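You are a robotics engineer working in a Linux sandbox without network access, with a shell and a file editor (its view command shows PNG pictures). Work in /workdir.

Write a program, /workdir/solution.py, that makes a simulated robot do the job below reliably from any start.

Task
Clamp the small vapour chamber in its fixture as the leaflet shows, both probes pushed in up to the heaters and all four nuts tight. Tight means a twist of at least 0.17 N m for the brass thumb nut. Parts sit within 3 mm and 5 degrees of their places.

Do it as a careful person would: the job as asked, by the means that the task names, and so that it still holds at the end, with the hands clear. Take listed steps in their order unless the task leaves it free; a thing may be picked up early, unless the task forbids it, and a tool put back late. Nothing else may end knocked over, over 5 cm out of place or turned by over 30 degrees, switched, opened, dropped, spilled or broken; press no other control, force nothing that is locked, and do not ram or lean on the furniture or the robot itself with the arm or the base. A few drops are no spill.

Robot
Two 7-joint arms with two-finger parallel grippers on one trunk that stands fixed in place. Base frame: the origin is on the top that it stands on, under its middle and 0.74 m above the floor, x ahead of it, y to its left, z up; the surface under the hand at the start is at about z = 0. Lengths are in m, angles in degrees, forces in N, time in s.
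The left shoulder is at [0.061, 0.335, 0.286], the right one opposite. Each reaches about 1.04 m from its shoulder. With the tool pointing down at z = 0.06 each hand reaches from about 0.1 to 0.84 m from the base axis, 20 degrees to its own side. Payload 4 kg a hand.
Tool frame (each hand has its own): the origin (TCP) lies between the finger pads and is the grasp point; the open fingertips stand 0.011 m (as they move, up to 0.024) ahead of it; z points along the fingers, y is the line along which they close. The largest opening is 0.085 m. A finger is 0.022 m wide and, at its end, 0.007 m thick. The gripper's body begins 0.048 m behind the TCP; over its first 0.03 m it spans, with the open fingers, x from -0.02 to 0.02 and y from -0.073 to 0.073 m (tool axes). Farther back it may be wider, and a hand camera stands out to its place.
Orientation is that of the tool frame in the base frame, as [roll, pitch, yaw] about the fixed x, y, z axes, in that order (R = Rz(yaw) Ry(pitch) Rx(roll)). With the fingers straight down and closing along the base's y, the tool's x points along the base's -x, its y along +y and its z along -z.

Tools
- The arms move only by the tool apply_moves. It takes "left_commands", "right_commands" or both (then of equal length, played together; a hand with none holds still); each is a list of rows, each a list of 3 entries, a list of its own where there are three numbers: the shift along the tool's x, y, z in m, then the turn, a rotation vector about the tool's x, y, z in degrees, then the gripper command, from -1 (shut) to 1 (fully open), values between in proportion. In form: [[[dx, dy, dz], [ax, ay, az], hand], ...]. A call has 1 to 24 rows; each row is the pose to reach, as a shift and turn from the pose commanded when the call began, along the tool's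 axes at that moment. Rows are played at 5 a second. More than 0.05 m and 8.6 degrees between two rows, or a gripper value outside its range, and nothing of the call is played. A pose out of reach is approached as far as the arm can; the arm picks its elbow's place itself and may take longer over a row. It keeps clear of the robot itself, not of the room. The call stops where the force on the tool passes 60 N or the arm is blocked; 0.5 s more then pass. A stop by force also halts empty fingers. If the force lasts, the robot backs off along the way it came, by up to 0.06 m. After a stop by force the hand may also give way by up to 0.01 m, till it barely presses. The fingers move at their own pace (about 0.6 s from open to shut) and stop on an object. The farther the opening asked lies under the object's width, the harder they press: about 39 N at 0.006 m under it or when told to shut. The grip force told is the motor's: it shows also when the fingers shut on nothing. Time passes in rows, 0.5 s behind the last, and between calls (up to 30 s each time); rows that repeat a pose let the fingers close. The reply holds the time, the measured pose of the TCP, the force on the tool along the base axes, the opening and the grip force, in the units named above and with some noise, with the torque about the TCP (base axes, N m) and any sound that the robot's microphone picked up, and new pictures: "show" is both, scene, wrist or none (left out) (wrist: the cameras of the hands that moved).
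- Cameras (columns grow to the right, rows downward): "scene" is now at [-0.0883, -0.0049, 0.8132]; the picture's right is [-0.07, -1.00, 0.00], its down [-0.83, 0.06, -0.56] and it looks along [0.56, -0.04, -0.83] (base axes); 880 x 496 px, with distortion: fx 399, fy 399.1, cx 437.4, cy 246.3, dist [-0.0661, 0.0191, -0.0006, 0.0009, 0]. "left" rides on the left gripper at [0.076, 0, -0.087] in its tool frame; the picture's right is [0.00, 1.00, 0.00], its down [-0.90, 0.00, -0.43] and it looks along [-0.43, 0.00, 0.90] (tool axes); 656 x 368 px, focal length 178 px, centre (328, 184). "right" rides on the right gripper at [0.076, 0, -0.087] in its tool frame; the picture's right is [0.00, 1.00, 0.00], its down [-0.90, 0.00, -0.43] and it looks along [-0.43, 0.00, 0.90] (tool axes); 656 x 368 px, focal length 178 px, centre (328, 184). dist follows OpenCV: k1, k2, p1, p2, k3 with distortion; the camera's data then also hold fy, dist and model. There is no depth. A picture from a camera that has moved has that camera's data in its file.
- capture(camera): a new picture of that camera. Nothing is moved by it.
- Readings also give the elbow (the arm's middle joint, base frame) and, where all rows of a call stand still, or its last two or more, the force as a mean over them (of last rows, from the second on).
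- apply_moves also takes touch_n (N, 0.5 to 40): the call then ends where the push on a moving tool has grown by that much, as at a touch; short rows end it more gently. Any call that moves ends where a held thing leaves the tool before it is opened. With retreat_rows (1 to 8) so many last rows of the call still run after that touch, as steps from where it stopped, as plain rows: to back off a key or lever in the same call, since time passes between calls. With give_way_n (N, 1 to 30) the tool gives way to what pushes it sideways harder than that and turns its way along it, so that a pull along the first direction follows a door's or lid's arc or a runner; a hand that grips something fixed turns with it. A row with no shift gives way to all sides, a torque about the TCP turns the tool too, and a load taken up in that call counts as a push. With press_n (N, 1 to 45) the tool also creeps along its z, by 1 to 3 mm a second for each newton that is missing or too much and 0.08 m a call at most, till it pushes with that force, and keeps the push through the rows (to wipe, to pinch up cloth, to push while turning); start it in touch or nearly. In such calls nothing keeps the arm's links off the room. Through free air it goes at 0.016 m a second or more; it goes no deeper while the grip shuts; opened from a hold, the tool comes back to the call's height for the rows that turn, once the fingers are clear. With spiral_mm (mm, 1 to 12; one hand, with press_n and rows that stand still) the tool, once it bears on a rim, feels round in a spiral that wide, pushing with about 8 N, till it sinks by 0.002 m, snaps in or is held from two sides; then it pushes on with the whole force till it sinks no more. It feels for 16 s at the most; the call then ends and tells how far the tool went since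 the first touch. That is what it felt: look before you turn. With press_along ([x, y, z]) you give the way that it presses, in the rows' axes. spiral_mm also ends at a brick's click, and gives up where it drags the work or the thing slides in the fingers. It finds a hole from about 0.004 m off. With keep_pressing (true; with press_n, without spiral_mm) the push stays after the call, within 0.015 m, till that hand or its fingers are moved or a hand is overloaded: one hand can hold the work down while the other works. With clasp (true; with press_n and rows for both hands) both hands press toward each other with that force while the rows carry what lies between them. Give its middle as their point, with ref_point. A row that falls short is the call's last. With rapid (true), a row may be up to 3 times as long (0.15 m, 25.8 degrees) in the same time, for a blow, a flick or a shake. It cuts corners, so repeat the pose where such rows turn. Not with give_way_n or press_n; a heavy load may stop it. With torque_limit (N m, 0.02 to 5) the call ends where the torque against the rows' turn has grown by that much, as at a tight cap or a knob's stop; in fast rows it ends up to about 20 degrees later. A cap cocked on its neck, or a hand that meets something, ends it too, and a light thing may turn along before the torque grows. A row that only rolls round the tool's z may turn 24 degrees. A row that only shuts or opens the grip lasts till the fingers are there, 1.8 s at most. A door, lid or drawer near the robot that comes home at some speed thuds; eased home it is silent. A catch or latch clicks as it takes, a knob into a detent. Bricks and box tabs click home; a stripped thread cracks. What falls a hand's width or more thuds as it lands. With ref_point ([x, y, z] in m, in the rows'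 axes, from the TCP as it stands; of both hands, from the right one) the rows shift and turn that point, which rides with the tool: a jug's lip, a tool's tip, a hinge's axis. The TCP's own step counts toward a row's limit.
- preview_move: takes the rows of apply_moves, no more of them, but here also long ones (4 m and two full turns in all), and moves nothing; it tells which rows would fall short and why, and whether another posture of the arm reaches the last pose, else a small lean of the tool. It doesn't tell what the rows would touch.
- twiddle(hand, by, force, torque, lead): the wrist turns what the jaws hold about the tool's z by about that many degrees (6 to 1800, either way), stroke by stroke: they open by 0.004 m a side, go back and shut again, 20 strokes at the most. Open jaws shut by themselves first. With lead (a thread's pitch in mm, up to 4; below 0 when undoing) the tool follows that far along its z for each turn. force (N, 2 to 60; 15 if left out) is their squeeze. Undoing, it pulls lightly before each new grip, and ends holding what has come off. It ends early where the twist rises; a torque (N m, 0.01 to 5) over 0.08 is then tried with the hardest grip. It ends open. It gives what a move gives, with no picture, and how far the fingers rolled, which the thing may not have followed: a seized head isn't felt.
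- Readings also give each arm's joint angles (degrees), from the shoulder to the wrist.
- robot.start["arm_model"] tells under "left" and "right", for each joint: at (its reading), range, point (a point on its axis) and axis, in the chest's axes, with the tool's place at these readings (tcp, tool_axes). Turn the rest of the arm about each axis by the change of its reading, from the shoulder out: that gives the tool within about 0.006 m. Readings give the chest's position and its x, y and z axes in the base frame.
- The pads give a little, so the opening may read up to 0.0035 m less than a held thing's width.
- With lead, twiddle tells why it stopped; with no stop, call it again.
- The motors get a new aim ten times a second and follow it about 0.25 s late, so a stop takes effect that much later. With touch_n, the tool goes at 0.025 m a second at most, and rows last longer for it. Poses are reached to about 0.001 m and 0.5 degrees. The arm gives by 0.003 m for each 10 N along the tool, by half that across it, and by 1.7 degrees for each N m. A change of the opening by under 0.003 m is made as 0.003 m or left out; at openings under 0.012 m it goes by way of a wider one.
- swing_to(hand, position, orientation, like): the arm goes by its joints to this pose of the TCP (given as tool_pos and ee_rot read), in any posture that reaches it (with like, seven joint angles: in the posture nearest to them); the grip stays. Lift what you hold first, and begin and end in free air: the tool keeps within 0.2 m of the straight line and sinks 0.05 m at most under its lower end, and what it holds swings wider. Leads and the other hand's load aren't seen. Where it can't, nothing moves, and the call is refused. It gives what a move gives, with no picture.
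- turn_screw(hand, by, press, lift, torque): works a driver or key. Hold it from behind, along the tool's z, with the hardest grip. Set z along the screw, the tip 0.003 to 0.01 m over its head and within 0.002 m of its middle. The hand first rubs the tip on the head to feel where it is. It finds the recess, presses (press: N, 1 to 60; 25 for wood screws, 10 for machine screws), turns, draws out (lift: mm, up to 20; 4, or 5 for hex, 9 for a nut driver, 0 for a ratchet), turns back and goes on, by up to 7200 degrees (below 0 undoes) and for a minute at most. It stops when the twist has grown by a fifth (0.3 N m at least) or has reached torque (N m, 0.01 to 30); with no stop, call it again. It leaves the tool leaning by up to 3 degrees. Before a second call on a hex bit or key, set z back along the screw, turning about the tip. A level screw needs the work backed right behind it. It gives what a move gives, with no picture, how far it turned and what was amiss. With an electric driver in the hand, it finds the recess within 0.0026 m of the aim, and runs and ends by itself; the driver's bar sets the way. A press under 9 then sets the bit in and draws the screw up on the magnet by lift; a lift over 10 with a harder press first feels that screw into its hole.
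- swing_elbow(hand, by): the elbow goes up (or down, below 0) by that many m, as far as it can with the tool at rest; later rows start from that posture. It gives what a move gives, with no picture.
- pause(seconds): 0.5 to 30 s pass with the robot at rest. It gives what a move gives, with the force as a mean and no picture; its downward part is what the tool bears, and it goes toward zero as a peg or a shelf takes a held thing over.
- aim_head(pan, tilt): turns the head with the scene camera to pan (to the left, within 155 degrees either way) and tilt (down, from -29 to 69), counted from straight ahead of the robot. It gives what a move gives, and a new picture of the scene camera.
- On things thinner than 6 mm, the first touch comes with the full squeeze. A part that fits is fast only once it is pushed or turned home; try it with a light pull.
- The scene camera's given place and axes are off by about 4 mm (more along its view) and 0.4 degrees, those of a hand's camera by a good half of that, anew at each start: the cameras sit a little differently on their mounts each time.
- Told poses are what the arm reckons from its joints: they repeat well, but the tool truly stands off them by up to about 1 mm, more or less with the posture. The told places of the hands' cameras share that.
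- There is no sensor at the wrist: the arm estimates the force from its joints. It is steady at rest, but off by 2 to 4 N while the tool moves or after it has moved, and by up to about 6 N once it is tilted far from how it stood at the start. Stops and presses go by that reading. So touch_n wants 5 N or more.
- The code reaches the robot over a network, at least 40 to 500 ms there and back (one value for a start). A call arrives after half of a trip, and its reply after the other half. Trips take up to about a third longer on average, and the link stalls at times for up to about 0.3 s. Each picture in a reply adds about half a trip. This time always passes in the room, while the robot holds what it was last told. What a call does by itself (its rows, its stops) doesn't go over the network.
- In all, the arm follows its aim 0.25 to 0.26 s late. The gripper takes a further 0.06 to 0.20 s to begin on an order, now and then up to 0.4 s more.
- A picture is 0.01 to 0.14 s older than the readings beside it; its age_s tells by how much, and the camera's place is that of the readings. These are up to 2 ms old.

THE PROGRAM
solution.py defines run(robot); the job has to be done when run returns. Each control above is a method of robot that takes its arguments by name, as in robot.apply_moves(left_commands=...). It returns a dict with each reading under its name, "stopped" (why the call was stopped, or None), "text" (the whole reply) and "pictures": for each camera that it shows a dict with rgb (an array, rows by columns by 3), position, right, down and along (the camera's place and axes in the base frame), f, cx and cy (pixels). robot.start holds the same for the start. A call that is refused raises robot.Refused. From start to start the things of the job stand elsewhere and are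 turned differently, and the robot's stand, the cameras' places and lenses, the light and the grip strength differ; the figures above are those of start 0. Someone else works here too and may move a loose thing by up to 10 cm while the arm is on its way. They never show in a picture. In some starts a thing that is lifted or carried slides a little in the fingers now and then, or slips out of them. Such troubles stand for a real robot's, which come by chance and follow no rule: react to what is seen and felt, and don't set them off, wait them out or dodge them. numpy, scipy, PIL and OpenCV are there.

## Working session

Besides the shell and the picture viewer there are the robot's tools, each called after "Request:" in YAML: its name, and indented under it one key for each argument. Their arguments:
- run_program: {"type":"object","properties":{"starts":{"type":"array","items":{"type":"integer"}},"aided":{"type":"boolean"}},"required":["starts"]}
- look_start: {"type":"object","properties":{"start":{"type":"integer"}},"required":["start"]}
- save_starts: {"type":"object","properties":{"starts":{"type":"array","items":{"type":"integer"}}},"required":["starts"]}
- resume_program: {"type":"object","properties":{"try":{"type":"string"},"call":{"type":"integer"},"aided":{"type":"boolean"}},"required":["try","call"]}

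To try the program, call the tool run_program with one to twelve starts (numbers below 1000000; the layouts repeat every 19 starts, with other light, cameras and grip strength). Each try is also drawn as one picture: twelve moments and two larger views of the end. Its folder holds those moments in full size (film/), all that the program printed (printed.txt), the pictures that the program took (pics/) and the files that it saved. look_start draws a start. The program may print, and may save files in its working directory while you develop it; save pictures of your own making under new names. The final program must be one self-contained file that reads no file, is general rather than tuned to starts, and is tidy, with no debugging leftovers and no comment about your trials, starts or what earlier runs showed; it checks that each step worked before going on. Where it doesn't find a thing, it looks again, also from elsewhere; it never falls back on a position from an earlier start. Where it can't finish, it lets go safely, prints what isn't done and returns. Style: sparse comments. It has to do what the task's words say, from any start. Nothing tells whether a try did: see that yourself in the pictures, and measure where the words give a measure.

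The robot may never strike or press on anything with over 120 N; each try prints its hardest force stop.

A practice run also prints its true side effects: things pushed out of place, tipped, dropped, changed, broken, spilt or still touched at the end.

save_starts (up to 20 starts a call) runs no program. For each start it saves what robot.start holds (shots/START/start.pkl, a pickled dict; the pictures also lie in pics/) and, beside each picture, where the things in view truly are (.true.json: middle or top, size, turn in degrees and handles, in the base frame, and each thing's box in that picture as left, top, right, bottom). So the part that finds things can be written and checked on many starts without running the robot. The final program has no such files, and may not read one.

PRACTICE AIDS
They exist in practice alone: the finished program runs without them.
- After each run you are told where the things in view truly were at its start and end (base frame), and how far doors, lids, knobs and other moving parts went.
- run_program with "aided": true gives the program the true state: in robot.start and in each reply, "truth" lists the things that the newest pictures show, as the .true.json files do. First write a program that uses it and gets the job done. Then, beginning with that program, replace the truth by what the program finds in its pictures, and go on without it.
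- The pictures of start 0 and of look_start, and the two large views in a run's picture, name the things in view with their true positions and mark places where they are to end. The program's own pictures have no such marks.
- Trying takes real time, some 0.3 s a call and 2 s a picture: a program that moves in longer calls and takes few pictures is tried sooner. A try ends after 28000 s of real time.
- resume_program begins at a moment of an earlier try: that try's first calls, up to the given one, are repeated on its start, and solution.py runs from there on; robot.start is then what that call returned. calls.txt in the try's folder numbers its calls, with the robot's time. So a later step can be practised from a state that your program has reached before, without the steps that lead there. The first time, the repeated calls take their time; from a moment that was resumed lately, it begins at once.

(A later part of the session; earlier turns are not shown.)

```bash
cd /workdir && cat src/f_job.py
```

```text
# ---------------------------------------------------------------- the job

TWISTS = (0.3, 0.3, 0.26, 0.23, 0.2, 0.18)
PATIENCE = 36
DETOUR, HOPELESS = 10, 48
FEELERS = 9
STUDY_SIGHTS = ((-0.25, 0), (0.1, 0.65), (-0.3, -0.7))


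class Plan:
    """An arm takes a part from pick to place: the seat of the step, or without a step a spot on the mat."""

    def __init__(self, cost, arm, part, grasp, pick, place, step=None):
        self.cost, self.arm, self.part, self.grasp = cost, arm, part, grasp
        self.pick, self.place, self.step = pick, place, step
        self.held = inv(grasp.offset)
        self.entered, self.route, self.short = False, [], 0.0


class Job:
    def __init__(self, robot):
        self.robot = robot
        self.arms = [Arm(robot, side) for side in ("left", "right")]
        self.active, self.bench = None, None
        self.fixtures = {}
        self.disturbed, self.jammed = False, None

    # ------------------------------------------------------------ getting about

    def room(self, arm, without=None):
        other = self.arms[arm is self.arms[0]]
        pose = other.home if other is self.active else other.aim
        boxes = np.r_[pose @ hand(WIDEST), other.limbs(pose), other.column]
        return np.r_[boxes, self.bench.room(without)] if self.bench else boxes

    def route(self, arm, start, goal, opening, load, without=None):
        """A way that is free and that the robot's own preview passes."""
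        found = routes(arm, start, goal, opening, load, self.room(arm, without))
        return next((poses for poses in itertools.islice(found, 5) if arm.reaches(poses)), None)

    def go(self, arm, goal, route=None):
        """Takes an arm through free air to a pose. The other arm goes home first."""
        if self.active not in (arm, None):
            self.park()
        self.active = arm
        if arm in self.fixtures:
            self.bench.fixture = self.fixtures[arm]
        route = route or self.route(arm, arm.aim, goal, round(arm.holding or arm.opening), arm.load)
        if route is None and not arm.holding and self.straighten(arm):
            route = self.route(arm, arm.aim, goal, round(arm.opening), NO_BOXES)
        arrived = route is not None and arm.fly(route, self.bench.room() if self.bench else NO_BOXES)
        arm.check_load()
        if not arrived:
            arm.shunned.append(goal)
            raise Trouble(f"the {arm.side} arm " + ("was stopped on its way" if route else "finds no way"))
        if norm((arm.aim - arm.pose)[:3, 3]) > 1.5:
            arm.settle(goal, 1)

    def straighten(self, arm):
        """Rises above everything and swings home into a plain posture."""
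        outward = arm.aim[:2, 3] - arm.shoulder[:2]
        above = tool(*(arm.shoulder[:2] + 460 * outward / norm(outward)), SAFE_HEIGHT, yaw_of(arm.aim))
        for high in (arm.home, above, at_height(arm.aim, SAFE_HEIGHT)):
            route = self.route(arm, arm.aim, high, round(arm.opening), NO_BOXES)
            if route and arm.fly(route, self.bench.room() if self.bench else NO_BOXES):
                arm.swing(arm.home)
                return True
        return False

    def park(self):
        arm = self.active
        if arm:
            self.go(arm, arm.home)
            if arm.joints[1] < 0 or max(abs(arm.joints[2]), abs(arm.joints[4])) > 60:
                arm.swing(arm.home)
        self.active = None

    # ------------------------------------------------------------ looking

    def scene(self, pan=None, tilt=None):
        self.park()
        reply = self.robot.capture(camera="scene") if pan is None else self.robot.aim_head(pan=pan, tilt=tilt)
        return View(reply["pictures"]["scene"], np.concatenate([arm.pose @ hand(WIDEST) for arm in self.arms]))

    def look_at(self, arm, spot, height, sight=STUDY_SIGHTS[0], unlike=()):
        """A picture of a spot from so high above it, with the hand turned otherwise than in the given views."""
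        poses = [pose for pose in vantages(arm, spot, height, sight, self.room(arm))
                 if all(abs(wrap(yaw_of(pose) - yaw_of(view.tool))) > 75 for view in unlike)]
        arm.opening = WIDEST
        for pose in poses[:9:3]:
            with contextlib.suppress(Trouble):
                self.go(arm, pose)
                return arm.look()
        raise Trouble(f"the {arm.side} hand cannot look there")

    def views_of(self, spot, height, sights):
        """Pictures of a spot along these lines of sight, by whichever hand gets there."""
        for arm in sorted(self.arms, key=lambda a: abs(norm((a.shoulder - spot)[:2]) - 480) - 120 * (a is self.active)):
            views = []
            for sight in sights:
                with contextlib.suppress(Trouble):
                    views.append(self.look_at(arm, spot, height, sight))
            if len(views) >= min(2, len(sights)):
                return views
        return []

    def survey(self):
        for arm in self.arms:
            arm.move(at_height(arm.aim, SAFE_HEIGHT))
        for arm in self.arms:
            self.go(arm, arm.home)
        for aim in ((), (0, 60), (-35, 55), (35, 55), (0, 42)):
            scene = self.scene(*aim)
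            fixture, sure = find_fixture(scene)
            leaflet, plain = find_leaflet(scene, fixture)
            if sure < 0.45 or plain < 0.07:
                continue
            self.bench = Bench(fixture, leaflet, [(0, 0)] + [arm.shoulder[:2] for arm in self.arms])
            self.bench.note(scene)
            for arm in self.arms * 2:
                with contextlib.suppress(Trouble):
                    if arm not in self.fixtures:
                        self.gauge(arm)
            if self.fixtures:
                self.fixtures = dict.fromkeys(self.arms, self.bench.fixture) | self.fixtures
                return
        raise Trouble("the fixture is not to be found")

    def gauge(self, arm):
        """Measures the fixture with this arm's own camera, from three sides."""
        pose, views = self.bench.fixture, []
        for height in (300, 220, 220):
            views.append(self.look_at(arm, apply(pose, -23 * X), height, unlike=views))
            if len(views) == 1:
                guesses = [pose @ frame(yaw=a) for a in (-3, -1.5, 0, 1.5, 3)]
                pose = fit(PLATE, best_match(PLATE, guesses, lattice(30, 2), views[0]), views)
        pose = fit(PLATE, pose, views, (3, 3, 1, 0, 0, 2), reach=2)
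        if np.mean([support(PLATE, pose, view) for view in views[1:]]) < 0.49:
            raise Trouble("the fixture cannot be measured")
        self.bench.fixture = self.fixtures[arm] = pose
        self.bench.leaflet = fit(LEAFLET, self.bench.leaflet, views, (10, 10, 0, 0, 0, 2), reach=6)
        for view in views:
            self.bench.note(view)

    def glance(self, spot, height=260):
        for view in self.views_of(spot * (1, 1, 0), height, STUDY_SIGHTS[:1]):
            self.bench.note(view)

    def locate(self, kind, spot):
        """Studies from several sides where a part lies near a spot, and how."""
        bench, best, views = self.bench, Part(kind, frame(), 0.25), []
        for _ in range(2):
            fresh = self.views_of(np.r_[spot[:2], 40 * bench.on_fixture(spot, 40)], 170 + norm(SHAPES[kind].half), STUDY_SIGHTS)
            views += fresh
            part = bench.study(kind, spot, fresh) if fresh else None
            if part is None or part.score < 0.15:
                break
            best = part if part.score > best.score - 0.1 * best.studied else best
            if norm((part.spot - spot)[:2]) < 70:
                break
            spot = part.spot
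        if best.studied:
            bench.add(best)
            if best.score > 0.45:
                bench.duds = [(other, where) for other, where in bench.duds if norm(where - best.spot) > 30]
        for view in views:
            bench.note(view)
        for step in bench.open_steps(kind) if kind != "nut" else ():
            out = bench.standing_out(best, step) if best.score > 0.4 else None
            seated = out < 1.3 if out is not None else kind == "heater" and bench.sits(step, views)
            if seated and step is not self.jammed and (kind == "probe" or self.press(step)):
                bench.forget(Part(kind, bench.seat(step)))
                bench.done.append(step)

    def follow(self, clue):
        """Looks closely at what may be a part, and takes it for none if it still does not show as one."""
        bench = self.bench
        for look, *where in ((self.glance, clue.spot, 200), (self.locate, clue.kind, clue.spot)):
            look(*where)
            merits = [p.merit for p in bench.candidates(clue.kind) if p.overlaps(clue)]
            if not merits or max(merits) > 0.15:
                return
        bench.duds += [(clue.kind, clue.spot)] * 2

    def search(self, kind, last=None):
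        """The loose parts of a kind; looks further and further afield till one is known."""
        bench, wanted = self.bench, len(self.bench.open_steps(kind))
        looks = [(self.glance, last, 280)] if last is not None else []
        looks += [(lambda *aim: bench.note(self.scene(*aim)), *aim) for aim in ((0, 60), (-35, 62), (35, 62), (0, 45))]
        spots = [apply(bench.fixture, (x, y, 0)) for y in (330, -330, 0) for x in (-200, 100)]
        spots = [spot for spot in spots if bench.open_mat(spot)]
        looks += [(self.glance, spot) for spot in spots]
        looks += [(self.locate, kind, spot) for spot in [apply(bench.fixture, -23 * X)] + spots]
        for look, *where in looks + [(lambda: None,)]:
            for clue in bench.candidates(kind)[:4]:
                if clue in bench.loose and -0.35 < bench.trust(clue) <= bench.trust(bench.candidates(kind)[0]) < 0.15:
                    self.follow(clue)
            parts = [p for p in bench.candidates(kind) if bench.trust(p) >= 0.15]
            if parts or len(bench.open_steps(kind)) < wanted:
                return parts[:len(bench.open_steps(kind))]
            look(*where)
        bench.duds = []
        raise Trouble(f"no {kind} is to be found")

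    def audit(self):
        """Looks whether what a knock could unseat is still in its seat, and if not, where it has gone."""
        bench = self.bench
        views = self.views_of(apply(bench.fixture, (-23, 0, 40)), 200, STUDY_SIGHTS) if bench.exposed() else []
        amiss = [step for step in bench.exposed()
                 if bench.sits(step, views) is False or step.kind in ("heater", "chamber") and not self.press(step)]
        for step in amiss:
            print(f"The {step.name} is not found in its seat.")
            bench.done.remove(step)
            self.locate(step.kind, bench.seat(step)[:3, 3])
        self.disturbed = False

    # ------------------------------------------------------------ planning

    def plan(self, part, step):
        """The best way to seat a part, or else to set it down where it can be taken anew."""
        plan = None
        for other in self.bench.open_steps(step.kind):
            if other is not self.jammed and (out := self.bench.standing_out(part, other)) is not None:
                plan = self.plan_on(part, other, out)
        if plan is None and part.kind == step.kind and part.upright and part.on_mat and gap(part.boxes, self.bench.room(part)) > -1:
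            plan = self.plan_direct(part, step, fine_grasps(part.kind), part)
        if plan and plan.cost < DETOUR + 6 or self.bench.pins_cradle(part):
            return plan
        relay = self.plan_relay(part)
        return relay if plan is None or relay and relay.cost + DETOUR / 2 < plan.cost else plan

    def plan_direct(self, part, step, grasps, without):
        plans = []
        for arm, grasp in itertools.product(self.arms, grasps):
            room = self.room(arm, without)
            picks = options(arm, part.kind, part.pose, grasp, grasp.opening, room)
            puts = options(arm, part.kind, self.bench.seat(step), grasp, grasp.release, room) if picks else []
            for (a, pick), (b, place) in itertools.product(picks, puts):
                spin = abs(arm.roll(pick @ grasp.offset) - arm.roll(place @ grasp.offset))
                plans.append(Plan(a + b + spin / 200 + (arm is not self.active), arm, part, grasp, pick, place, step))
        return min(plans, key=lambda p: p.cost, default=None)

    def plan_on(self, part, step, out):
        """A way to take hold of a part that has entered its seat, to bring it home."""
        shift = out * self.bench.way(step)
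        plans = [Plan(cost + (arm is not self.active), arm, part, grasp, pick, moved(pick, -shift), step)
                 for arm, grasp in itertools.product(self.arms, fine_grasps(part.kind))
                 for cost, pick in options(arm, part.kind, moved(self.bench.seat(step), shift), grasp, grasp.release, self.room(arm, part))]
        for plan in plans:
            plan.entered = True
        return min(plans, key=lambda p: p.cost, default=None)

    def places(self, part, stance):
        """Poses on the mat for a part in that stance, such that the work can go on from there."""
        for spot in itertools.islice(self.bench.free_spots(part), 0, None, 4):
            for yaw in range(0, SYMMETRY[part.kind] or 1 if stance[2, 2] > 0.99 else 360, 45):
                place = frame(*spot, yaw) @ frame(z=rest_height(part.kind, stance)) @ stance
                if self.bench.has_room(part, place) and self.handy(Part(part.kind, place), part):
                    yield place

    def handy(self, part, without):
        """Whether a part could be fitted from where it is, or be stood up from there, or will tip over by itself."""
        if part.upright:
            return self.plan_direct(part, self.bench.open_steps(part.kind)[0], fine_grasps(part.kind)[:2], without)
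        rooms = {arm: self.room(arm, without) for arm in self.arms}
        return not part.on_mat or any(strain(arm, pick @ grasp.offset, grasp.opening, room) < 25
                                      for _, grasp, pick in turnings(part, np.eye(4))[:24] for arm, room in rooms.items())

    def plan_relay(self, part):
        """A way to move a part to a better spot: upright if that can be done in one go, or else nearer to that."""
        kind, best, bound = part.kind, None, HOPELESS
        halfway = [frame(roll=90)] if kind in ("heater", "sleeve", "nut") else [frame(pitch=a) for a in (60, -60) if part.pose[2, 2] < 0]
        for stance in [np.eye(4)] + halfway:
            places = list(itertools.islice(self.places(part, stance), 16))
            rooms = {arm: self.room(arm, part) for arm in self.arms}
            for least, grasp, pick in turnings(part, stance):
                if bound < least + 8:
                    break
                for arm, room in rooms.items():
                    cost = grasp.cost + strain(arm, pick @ grasp.offset, grasp.opening, room) + (arm is not self.active)
                    if cost < bound - 2:
                        put, place = self.best_place(arm, part, pick, grasp, places)
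< truncated lines 285-301 >
...he tool pauses before the part goes into its place."""
        before = self.bench.way(plan.step) * (plan.step.depth + 10) if plan.step else LIFT * Z
        return moved(plan.place @ inv(plan.held), before)

    # ------------------------------------------------------------ handling

    def approach(self, step):
        """Brings a hand over the next part to be moved, till a close look agrees with the plan."""
        bench, last = self.bench, None
        for _ in range(10):
            parts = bench.strays()[:1] or self.search(step.kind, last)
            if step in bench.done or not parts:
                return None
            parts.sort(key=lambda p: norm(p.spot - (bench.seat(step)[:3, 3] if last is None else last)) - 300 * bench.trust(p))
            sure = [part for part in parts if part.studied or part.upright and part.on_mat]
            plan = next(filter(None, (self.plan(part, step) for part in sure)), None)
            part = plan.part if plan else parts[0]
            last = part.spot
            if plan:
                arm, before = plan.arm, bench.fixture
                arm.opening = min(WIDEST, max(55, plan.grasp.width + 30))
                try:
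                    self.go(arm, backed(plan.pick @ plan.grasp.offset, STAND_OFF))
                except Trouble as trouble:
                    print(f"Trying otherwise: {trouble}.")
                    continue
                if plan.step:
                    plan.place = bench.fixture @ inv(before) @ plan.place
                view = arm.look()
                seen = [p for p in bench.note(view) if p.kind == part.kind and p.overlaps(part) and p.sure]
                if part.studied and bench.on_fixture(part.spot, 25) and not part.gone(view):
                    seen = [part]
                if seen and self.agrees(plan, seen[0], view):
                    return plan
                if seen or part.gone(view):
                    continue
            elif part.studied and part.score > 0.35 and not bench.pins_cradle(part):
                self.nudge(part)
            bench.duds += [(part.kind, part.spot)] * (part in sure)
            bench.forget(part)
            self.locate(part.kind, part.spot)
        self.start_afresh()
        raise Trouble(f"no {step.kind} can be taken")

    def start_afresh(self):
        """Forgets the false sightings and the poses that did not work."""
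        self.bench.duds, self.jammed = [], None
        for arm in self.arms:
            arm.shunned = []

    def nudge(self, part):
        """Draws a part that cannot be taken where it lies a little way into the open."""
        inward = self.bench.fixture[:3, 3] - part.spot
        pull = inward / norm(inward) * (norm(inward) > 300)
        ways = [(*stroke, arm) for arm in self.arms for stroke in strokes(arm, part, self.room(arm, part), pull)]
        if not ways:
            return
        _, start, end, arm = min(ways, key=lambda way: way[0])
        arm.opening, self.disturbed = 0, self.disturbed or self.bench.on_fixture(part.spot, 40)
        arm.shunned.append(end)
        self.go(arm, backed(start, STAND_OFF))
        arm.move(backed(start, 10), 8)
        arm.feel(backed(start, -5), 6)
        stroke = between(arm.aim, moved(arm.aim, (end - start)[:3, 3]), 3)
        arm.play(stroke, press_n=5, press_along=(-arm.aim[2, :3]).tolist(), give_way_n=10)
        arm.move(backed(arm.aim, STAND_OFF), 12)

    def agrees(self, plan, part, view):
        """Whether the plan suits a part as it is seen now; if so, the plan is brought up to date."""
        arm, kind, grasp = plan.arm, part.kind, plan.grasp
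        if part.on_mat:
            pose = moved(part.pose, turn=np.degrees(np.cross(nearest_up(kind, part.pose), Z)))
            pose = at_height(pose, self.bench.fixture[2, 3] + rest_height(kind, pose))
            part.pose = fit(part.shape, pose, [view], steady(kind, pose), 1.5)
        self.bench.add(part)
        pose = part.pose
        if plan.entered:
            out = self.bench.standing_out(part, plan.step)
            pose = pose if out is None else moved(plan.place, out * self.bench.way(plan.step))
        pick = nearest_twin(kind, pose, plan.pick)
        if distance(pick, plan.pick) > 8 or norm(turn_between(pick, plan.pick)) > 12:
            return False
        plan.part, plan.pick = part, pick
        goal = pick @ grasp.offset
        if strain(arm, goal, grasp.release if plan.entered else grasp.opening, self.room(arm, part)) == np.inf:
            arm.shunned.append(goal)
            return False
        if not plan.entered:
            plan.route = self.route(arm, moved(goal, LIFT * Z), self.hover(plan), grasp.width, plan.held @ part.shape.boxes, part)
        if plan.route is None or not arm.reaches([goal, plan.place @ grasp.offset][:1 + plan.entered]):
            arm.shunned += [goal, plan.place @ grasp.offset]
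            return False
        return True

    def take(self, plan):
        arm, grasp, kind = plan.arm, plan.grasp, plan.part.kind
        goal = plan.pick @ grasp.offset
        self.bench.forget(plan.part)
        arm.opening = grasp.release if plan.entered else grasp.opening
        arm.move(backed(goal, STAND_OFF - 8), 8)
        arm.feel(goal, 12)
        if norm((arm.pose - goal)[:3, 3]) > 3:
            arm.shunned.append(goal)
            raise Trouble(f"the fingers met something above the {kind}")
        arm.settle(goal, 0.7)
        plan.held[[0, 2], 3] = (inv(arm.pose) @ plan.pick)[[0, 2], 3]
        arm.grip(grasp.width - 14 if grasp.width > 30 else 0)
        if not -3.5 < arm.width - grasp.width < 2 and (plan.step or abs(arm.width - grasp.width) > 6):
            arm.shunned.append(goal)
            raise Trouble(f"the fingers closed to {arm.width:.0f} mm on the {kind}")
        arm.load, arm.holding = plan.held @ plan.part.shape.boxes, arm.width
        self.check_hold(plan)

    def carry(self, plan):
        """Lifts the held part gently, so as not to force one that is caught, and takes it over its place."""
        arm, start = plan.arm, plan.arm.aim
        rising = list(itertools.takewhile(lambda pose: distance(pose, start) < 0.1, plan.route[:-1]))
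        free = arm.move(rising[-1] if rising else moved(start, LIFT * Z), 5, touch_n=20)
        arm.check_load()
        if not free:
            arm.drop_load()
            arm.shunned.append(start)
            raise Trouble(f"the {plan.part.kind} is caught")
        self.go(arm, self.hover(plan), plan.route[len(rising):-1] + [self.hover(plan)])

    def check_hold(self, plan):
        """Looks how the part sits between the fingers."""
        view, shape = plan.arm.look(), plan.part.shape
        plan.arm.check_load()
        seen = inv(view.tool) @ fit(shape, view.tool @ plan.held, [view], (3, 1, 0, 0, 0, 0), 2, view.tool[:3, :3])
        plan.held[0, 3] += 0.4 * (seen - plan.held)[0, 3]

    def push(self, plan, aside=(0, 0, 0)):
        """Feels the held part home, and tells whether it has entered its seat."""
        arm, way = plan.arm, self.bench.way(plan.step)
        goal = moved(plan.place @ inv(plan.held), plan.step.thread * way + aside)
        if (arm.pose - goal)[:3, 3] @ way > -1:
            arm.feel(moved(goal, -3 * way), 8, 3.8)
        arm.check_load()
        plan.short = (arm.pose - goal)[:3, 3] @ way
        return plan.short < (1.5 if plan.step.thread else min(6, plan.step.depth / 2))

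    def insert(self, plan):
        """Puts the held part into its seat; where it does not enter, a little to one side or the other."""
        arm, step = plan.arm, plan.step
        way = self.bench.way(step)
        if plan.entered and self.push(plan):
            return
        across = self.bench.fixture[:3, 1] if step.kind == "probe" else np.cross(plan.place[:3, :3] @ plan.held[1, :3], way)
        for a, b in ((0, 0), (1.2, 0), (-1.2, 0), (0, 1), (0, -1)):
            if a or b or plan.entered:
                arm.feel(moved(arm.aim, way * ((self.hover(plan) - arm.aim)[:3, 3] @ way)), 20)
            self.check_hold(plan)
            aside = a * across + b * np.cross(way, across)
            arm.settle(moved(plan.place @ inv(plan.held), way * (step.depth + 1.5) + aside))
            if self.push(plan, aside):
                return
        arm.feel(moved(arm.aim, way * ((self.hover(plan) - arm.aim)[:3, 3] @ way)), 20)
        arm.shunned.append(plan.place @ plan.grasp.offset)
        raise Trouble(f"the {step.name} does not go in")

    def press(self, step):
        """Presses on a part in its seat with the fingertips, and tells whether it is down, as far as that can be felt."""
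        top = corners(SHAPES[step.kind].boxes)[..., 2].max() + tips(FEELERS)
        ways = [(self.fixtures[arm] @ step.seat @ tool(0, 0, top, yaw), arm) for arm in self.arms for yaw in range(0, 360, 45)]
        costs = [strain(arm, backed(pose, 5), FEELERS, self.room(arm)) + 3 * (arm is not self.active)
                 + abs(wrap(yaw_of(pose) - yaw_of(arm.aim))) / 90 for pose, arm in ways]
        if min(costs) == np.inf:
            return True
        pose, arm = ways[np.argmin(costs)]
        arm.opening = FEELERS
        self.go(arm, backed(pose, STAND_OFF))
        arm.move(backed(pose, 12), 10)
        arm.feel(backed(pose, -5), 7)
        high = (arm.pose - pose)[2, 3]
        arm.move(backed(pose, STAND_OFF), 12)
        if high > 1.5:
            self.jammed = step
        return -3.5 < high <= 1.5

    def screw(self, plan):
        """Runs a nut down its stud till it is tight. Where the fingers slip before the full twist, a lesser one must show."""
        arm = plan.arm
        arm.drop_load()
        thread = (arm.pose @ plan.held - plan.place)[2, 3]
        turns = [(900, TWISTS[0])] * round(thread / 2) + [(360, twist) for twist in TWISTS]
        if not any(arm.twiddle(by, twist) for by, twist in turns):
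            raise Trouble(f"the {plan.step.name} does not get tight")

    def set_down(self, plan):
        arm = plan.arm
        arm.feel(moved(plan.place @ inv(plan.held), -6 * Z), 7)
        arm.check_load()
        self.let_go(arm, max(plan.grasp.opening, arm.width + 10))
        if plan.part.studied:
            self.locate(plan.part.kind, plan.place[:3, 3])
        else:
            self.bench.add(Part(plan.part.kind, plan.place, 0.6))

    def let_go(self, arm, opening):
        arm.drop_load()
        arm.grip(min(WIDEST, opening))
        arm.feel(backed(arm.aim, 12), 20)
        arm.move(backed(arm.aim, STAND_OFF - 12), 12)

    def put_aside(self, plan):
        """Sets the held part down on the mat, or failing that on what is under it."""
        arm, part = plan.arm, Part(plan.part.kind, plan.arm.pose @ plan.held, studied=True)
        stance = np.eye(4) if plan.step else frame(yaw=-yaw_of(plan.place)) @ moved(plan.place, -plan.place[:3, 3])
        places = list(itertools.islice(self.places(part, stance), 16))
        plan.part, plan.step = part, None
        for _ in range(3):
            plan.place = self.best_place(arm, part, part.pose, plan.grasp, places)[1]
            with contextlib.suppress(Trouble):
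                if arm.holding and plan.place is not None:
                    self.go(arm, self.hover(plan))
                    return self.set_down(plan)
        if arm.holding:
            arm.feel(moved(arm.aim, -part.spot[2] * Z), 7)
        self.release(plan)

    def release(self, plan):
        """Gets the hand clear of a part that it has lost or missed, and finds the part again."""
        arm = plan.arm
        spot = (arm.pose @ plan.held)[:3, 3]
        self.disturbed |= self.bench.on_fixture(spot, 40)
        self.let_go(arm, max(arm.opening, arm.width + 5))
        self.locate(plan.part.kind, spot)

    def do(self, step):
        """Moves one part: into its seat, or to where it can be taken better."""
        plan = self.approach(step)
        if plan is None:
            return
        arm, step = plan.arm, plan.step
        if self.bench.on_fixture(plan.part.spot, 15) and not plan.entered:
            self.disturbed, self.jammed = True, None
        try:
            self.take(plan)
            if not plan.entered:
                self.carry(plan)
            if not step:
                return self.set_down(plan)
            self.insert(plan)
            if step.thread:
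                self.screw(plan)
        except Trouble as trouble:
            print(f"Trying again: {trouble}.")
            self.disturbed |= self.bench.on_fixture(arm.pose[:3, 3])
            return self.put_aside(plan) if arm.holding else self.release(plan)
        self.let_go(arm, max(plan.grasp.release, arm.opening))
        if self.bench.sits(step, [arm.look()]) and self.is_home(plan):
            self.bench.done.append(step)
        else:
            self.locate(step.kind, plan.place[:3, 3])

    def is_home(self, plan):
        """Whether a part was felt to go all the way in. After a second grip that says less, and the fingertips are asked."""
        if plan.step.kind == "probe":
            return -2.9 < plan.short < (3 if plan.entered else 1.5)
        return bool(plan.step.thread) or abs(plan.short) < 1.5 and not plan.entered or self.press(plan.step)

    def build(self):
        """Works through the open steps in their order, as long as there is headway."""
        bench, tries = self.bench, collections.Counter()
        while steps := bench.open_steps():
            tries[steps[0]] += 1
            if tries[steps[0]] > PATIENCE:
                raise Trouble(f"the {steps[0].name} does not get into its seat")
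            try:
                if self.disturbed and not bench.strays():
                    self.audit()
                else:
                    self.do(steps[0])
            except Trouble as trouble:
                print(f"Trying again: {trouble}.")
                tries[steps[0]] += PATIENCE // 4
            if steps[0] in bench.done:
                self.start_afresh()

    def retighten(self):
        """Goes round the nuts twice more, since each one that is drawn down may ease the others."""
        for step in [step for step in STEPS if step.thread] * 2:
            self.bench.done.remove(step)
            self.bench.add(Part(step.kind, self.bench.seat(step), 0.5, studied=True))
            self.build()

    def work(self):
        self.survey()
        self.build()
        self.retighten()
        self.audit()
        self.build()
        self.bench.done = [step for step in STEPS if not step.thread or self.press(step)]
        if self.bench.open_steps():
            raise Trouble("the stack stands too high")


def run(robot):
    job = Job(robot)
    try:
        job.work()
        print("The stack is built and clamped.")
    except Trouble as trouble:
        steps = job.bench.open_steps() if job.bench else STEPS
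        print(f"Not finished, since {trouble}. Not done: {', '.join(step.name for step in steps)}.")
    with contextlib.suppress(Trouble):
        job.park()
```

```bash
cd /workdir && cat src/c_motion.py
```

```text
# ---------------------------------------------------------------- arms

DOWN = np.diag([-1.0, 1, -1, 1])
CAMERA = frame(75.7, 0, -86.3) @ frame(pitch=-25.5) @ frame(yaw=90)
WIDEST = 85
SAFE_HEIGHT = 370
UPPER_ARM, FOREARM, WRIST = 421, 314, 309.5
TRUNK = np.array([box((-70, 45), (-35, 35), (0, 900)), box((-55, 55), (-50, 50), (0, 25))])
PALM = [box((-38, 38), (-38, 38), (-130, -66)), box((-45, 45), (-45, 45), (-WRIST - 40, -130)),
        box((38, 106), (-23, 23), (-124, -78)), box((-58, -38), (-25, 25), (-128, -78)),
        box((38, 90), (-48, 48), (-192, -133))]


class Trouble(Exception):
    """A step did not go as it should."""


def tool(x, y, z, yaw, pitch=0.0):
    return frame(x, y, z, yaw, -pitch) @ DOWN


def backed(pose, by):
    return pose @ frame(z=-by)


def tips(width):
    """How far the fingertips stand ahead of the TCP."""
    return np.sqrt(57.15 ** 2 - (width / 2 - 5.4) ** 2) - 32.7


@functools.lru_cache(maxsize=32)
def hand(width):
    """The gripper as boxes in the tool frame; the first two are the pads."""
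    half, tip = width / 2, tips(width)
    finger = [(11, half, half + 7.5, tip - 38, tip), (9, half + 7.5, half + 15, tip - 38, tip - 5),
              (19, half, half + 31, tip - 58, tip - 38)]
    return np.array([box((-x, x), (s * a, s * b), (top, end)) for x, a, b, top, end in finger for s in (1, -1)]
                    + [box((-20, 20), (-max(63, half + 31), max(63, half + 31)), (-90, min(-48, tip - 58)))] + PALM)


def pad_edges(width):
    """The edges of the open pads that stand out in a hand's own picture."""
    tip = tips(width) + 0.6
    ends = [((-10.8, 0, -33), (-10.8, 0, -3)), ((-8, 0, 0), (8.5, 0, 0)), ((10.6, 1.6, -33), (10.6, 1.6, -3)),
            ((10.6, 0.7, 0), (10.6, 6, 0)), ((10.6, 2.2, -36.9), (10.6, 6, -36.9))]
    return Shape([], [], [(np.add(e, (0, width / 2, tip)) * (1, s, 1), X) for e in ends for s in (1, -1)])


def blend(a, b, share, spin=0.0):
    """The pose that share of the way from a to b, with so many degrees of the way as a turn about the upright."""
    rest = turn_between(a, moved(b, turn=-spin * Z))
    return moved(moved(a, share * (b - a)[:3, 3], share * rest), turn=share * spin * Z)


def between(a, b, step=45.0, spin=0.0):
    """Poses on the straight way from a to b, a row apart."""
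    turn = abs(spin) + norm(turn_between(a, moved(b, turn=-spin * Z)))
    count = int(max(1, np.ceil(norm((b - a)[:3, 3]) / step), np.ceil(turn / 8)))
    return [blend(a, b, k / count, spin) for k in range(1, count + 1)]


class Arm:
    """One arm. It keeps the commanded pose, since rows count from that."""

    def __init__(self, robot, side):
        self.robot, self.side = robot, side
        self.sign = 1 if side == "left" else -1
        self.shoulder = 1000 * np.add(robot.start["arm_model"][side]["point"][1], robot.start["chest position"])
        self.column = frame(*self.shoulder)[None] @ box((-48, 48), (-48, 48), (-self.shoulder[2], 50))
        self.home = tool(430, self.sign * 560, SAFE_HEIGHT, self.sign * 210)
        self.mounts, self.shunned = [], []
        self.load, self.holding = NO_BOXES, 0
        self.read(robot.start)
        self.aim, self.opening = self.pose, min(WIDEST, self.width)

    def read(self, reply):
        roll, pitch, yaw = reply[f"{self.side}_ee_rot"]
        self.pose = frame(*np.multiply(reply[f"{self.side}_tool_pos"], 1000), yaw, pitch, roll)
        self.width = 1000 * reply[f"{self.side}_gripper_width"]
        self.joints = np.array(reply[f"{self.side}_joint angles"])
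        self.reply = reply

    def call(self, control, **arguments):
        try:
            self.read(control(**arguments))
        except self.robot.Refused as refusal:
            raise Trouble(f"the robot refused a call ({refusal})") from refusal

    def rows(self, poses):
        grip = float(np.clip(2 * self.opening / WIDEST - 1, -1, 1))
        rows, turn = [], np.zeros(3)
        for step in inv(self.aim) @ np.array(poses):
            short = turn_between(np.eye(4), step)
            turn = min(short, short * (1 - 360 / max(norm(short), 1e-9)), key=lambda t: norm(t - turn))
            rows.append([(step[:3, 3] / 1000).tolist(), turn.tolist(), grip])
        return {f"{self.side}_commands": rows}

    def play(self, poses, **options):
        """Goes through the poses and tells whether it got to the last."""
        for first in range(0, len(poses), 20):
            some = poses[first:first + 20]
            self.call(self.robot.apply_moves, **self.rows(some), **options)
            off = norm(self.pose[:3, 3] - some[-1][:3, 3]) > 8 or norm(turn_between(self.pose, some[-1])) > 3
            if self.reply["stopped"] or off or "press_n" in options:
                self.aim = self.pose
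                return False
            self.aim = some[-1]
        return True

    def fly(self, route, room):
        """Plays a route. Where the arm would come near something with its elbow sunk, it stops to raise the elbow."""
        tight = [k for k, pose in enumerate(route) if min(gap(self.limbs(pose, swing), room) for swing in (-75, 75)) < 15]
        for first, last in itertools.pairwise([0, *tight[::3], len(route)]):
            if not self.play(route[first:last]):
                return False
            if tight and 1000 * self.reply[f"{self.side}_elbow"][2] < self.links(self.pose)[0][2] - 8:
                with contextlib.suppress(Trouble):
                    self.call(self.robot.swing_elbow, hand=self.side, by=0.3)
        return True

    def move(self, pose, step=45.0, **options):
        return self.play(between(self.aim, pose, step) + [pose], **options)

    def settle(self, pose, within=0.4):
        """Goes to a pose in free air, works off what is left of the way, and counts from there."""
        if norm((pose - self.aim)[:3, 3]) > 0.1:
            self.move(pose, 20)
        for _ in range(3):
            off, turn = (pose - self.pose)[:3, 3], turn_between(self.pose, pose)
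            if norm(off * (1, 1, 0.6)) > within or norm(turn) > 0.5:
                share = np.clip(1 - 0.3 / (norm(off) + 1e-9), 0.6, 1)
                self.move(moved(self.aim, share * off, turn * (norm(turn) > 0.5)))
        self.aim = pose

    def feel(self, goal, force, near=1.0):
        """Goes toward the goal till it is near or a touch has stopped it twice in one place."""
        for _ in range(5):
            start = self.pose[:3, 3]
            if self.move(goal, 4, touch_n=force) or min(norm(self.pose[:3, 3] - start) / 0.8,
                                                        norm((goal - self.pose)[:3, 3]) / near) < 1:
                break

    def drop_load(self):
        self.load, self.holding = NO_BOXES, 0

    def check_load(self):
        if self.holding and (self.width < self.holding - 7 or "left the tool" in str(self.reply["stopped"])):
            self.drop_load()
            raise Trouble("the part has slipped out of the fingers")

    def swing(self, pose):
        like = [-self.sign * heading(pose[:3, 3] - self.shoulder), 20, 0, 95, 0, 65, self.sign * (180 - self.roll(pose))]
        angles = Rotation.from_matrix(pose[:3, :3]).as_euler("xyz", degrees=True)
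        with contextlib.suppress(Trouble):
            self.call(self.robot.swing_to, hand=self.side, position=(pose[:3, 3] / 1000).tolist(), orientation=angles.tolist(), like=like)
            self.aim = self.pose

    def twiddle(self, by, torque):
        """Turns a nut clockwise and tells whether the twist rose to the torque."""
        self.call(self.robot.twiddle, hand=self.side, by=by, lead=1.0, torque=torque)
        self.aim, self.opening = self.pose, self.width
        return "rose to the torque" in self.reply["text"]

    def grip(self, opening):
        self.opening = opening
        self.play([self.aim] * 2)

    def look(self):
        """A picture from the hand. With the fingers wide open it also shows how the camera sits on its mount."""
        view = View(self.robot.capture(camera=self.side)["pictures"][self.side])
        view.tool = view.pose @ inv(CAMERA)
        view.tool[:3, 3] = self.pose[:3, 3]
        if self.width > WIDEST - 0.3 and len(self.mounts) < 7:
            pads, view.pose = pad_edges(self.width), CAMERA
            shifts = np.concatenate([lattice(6, 0.5) + z * Z for z in range(-8, 9)]) @ CAMERA[:3, :3].T
            seen = fit(pads, best_match(pads, [np.eye(4)], shifts, view), [view], (3, 3, 3, 0, 0, 0), 1.5)
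            self.mounts += [-seen[:3, 3]] * (support(pads, seen, view) > 0.5)
        view.pose = view.tool @ moved(CAMERA, np.median(self.mounts, 0) if self.mounts else 0)
        view.screens = view.tool @ hand(self.width)[:7]
        return view

    def links(self, pose, swing=0):
        """The elbow, swung by so much from its highest place, and the wrist for a pose of the tool."""
        wrist = apply(pose, -WRIST * Z)
        span = norm(wrist - self.shoulder)
        along = (wrist - self.shoulder) / span
        up = Z - along * along[2] - 1e-3 * X
        up = up * np.cos(np.radians(swing)) + np.cross(up, along) * np.sin(np.radians(swing)) if swing else up
        middle = np.clip((span ** 2 + UPPER_ARM ** 2 - FOREARM ** 2) / (2 * span), -UPPER_ARM, UPPER_ARM)
        return self.shoulder + middle * along + np.sqrt(UPPER_ARM ** 2 - middle ** 2) * up / norm(up), wrist

    def slack(self, pose):
        """How far, in mm or degrees, a pose lies within the arm's reach."""
        elbow, wrist = self.links(pose)
        span = norm(wrist - self.shoulder)
        bend = np.degrees(np.arccos(np.clip((wrist - elbow) @ pose[:3, 2] / FOREARM, -1, 1)))
        outward = (wrist - self.shoulder)[:2]
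        lean = (elbow - self.shoulder)[:2] @ outward / norm(outward)
        slack = min(span - 255, 726 - span, 3 * (113 - bend), lean - 55, 3 * (140 - abs(self.sign * heading(outward) - 25)))
        return min(slack, 3 * (gap(self.limbs(pose), TRUNK) - 5)) if slack > -50 else slack

    def limbs(self, pose, swing=0):
        """The arm's links as boxes. The upper arm bulges to the outer side."""
        elbow, wrist = self.links(pose, swing)
        out = self.sign * np.cross(elbow - self.shoulder, wrist - elbow)
        out *= 45 / (norm(out) + 1e-9)
        return np.array([beam(self.shoulder, elbow, 95, 95), beam(self.shoulder + out, elbow + out, 130, 130),
                         beam(elbow, wrist, 85, 85)])

    def roll(self, pose):
        """About where the last joint stands for a pose, from 0 to 360 over its range."""
        return (yaw_of(pose) - heading(apply(pose, -WRIST * Z) - self.shoulder)) % 360

    def spin(self, a, b):
        """The turn about the upright from pose a to pose b that keeps the last joint within its range."""
        start = self.roll(a) + 360 * round((180 - self.sign * self.joints[6] - self.roll(a)) / 360)
        swing = wrap(heading(apply(b, -WRIST * Z) - self.shoulder) - heading(apply(a, -WRIST * Z) - self.shoulder))
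        return self.roll(b) - start + swing

    def reaches(self, poses):
        """Whether the robot's own preview passes these poses."""
        for count in (24, 12, 6):
            some = poses[::-max(1, -(-len(poses) // count))][::-1]
            try:
                return f"{self.side} hand would fall short" not in self.robot.preview_move(**self.rows(some))
            except self.robot.Refused:
                continue
        return False
```

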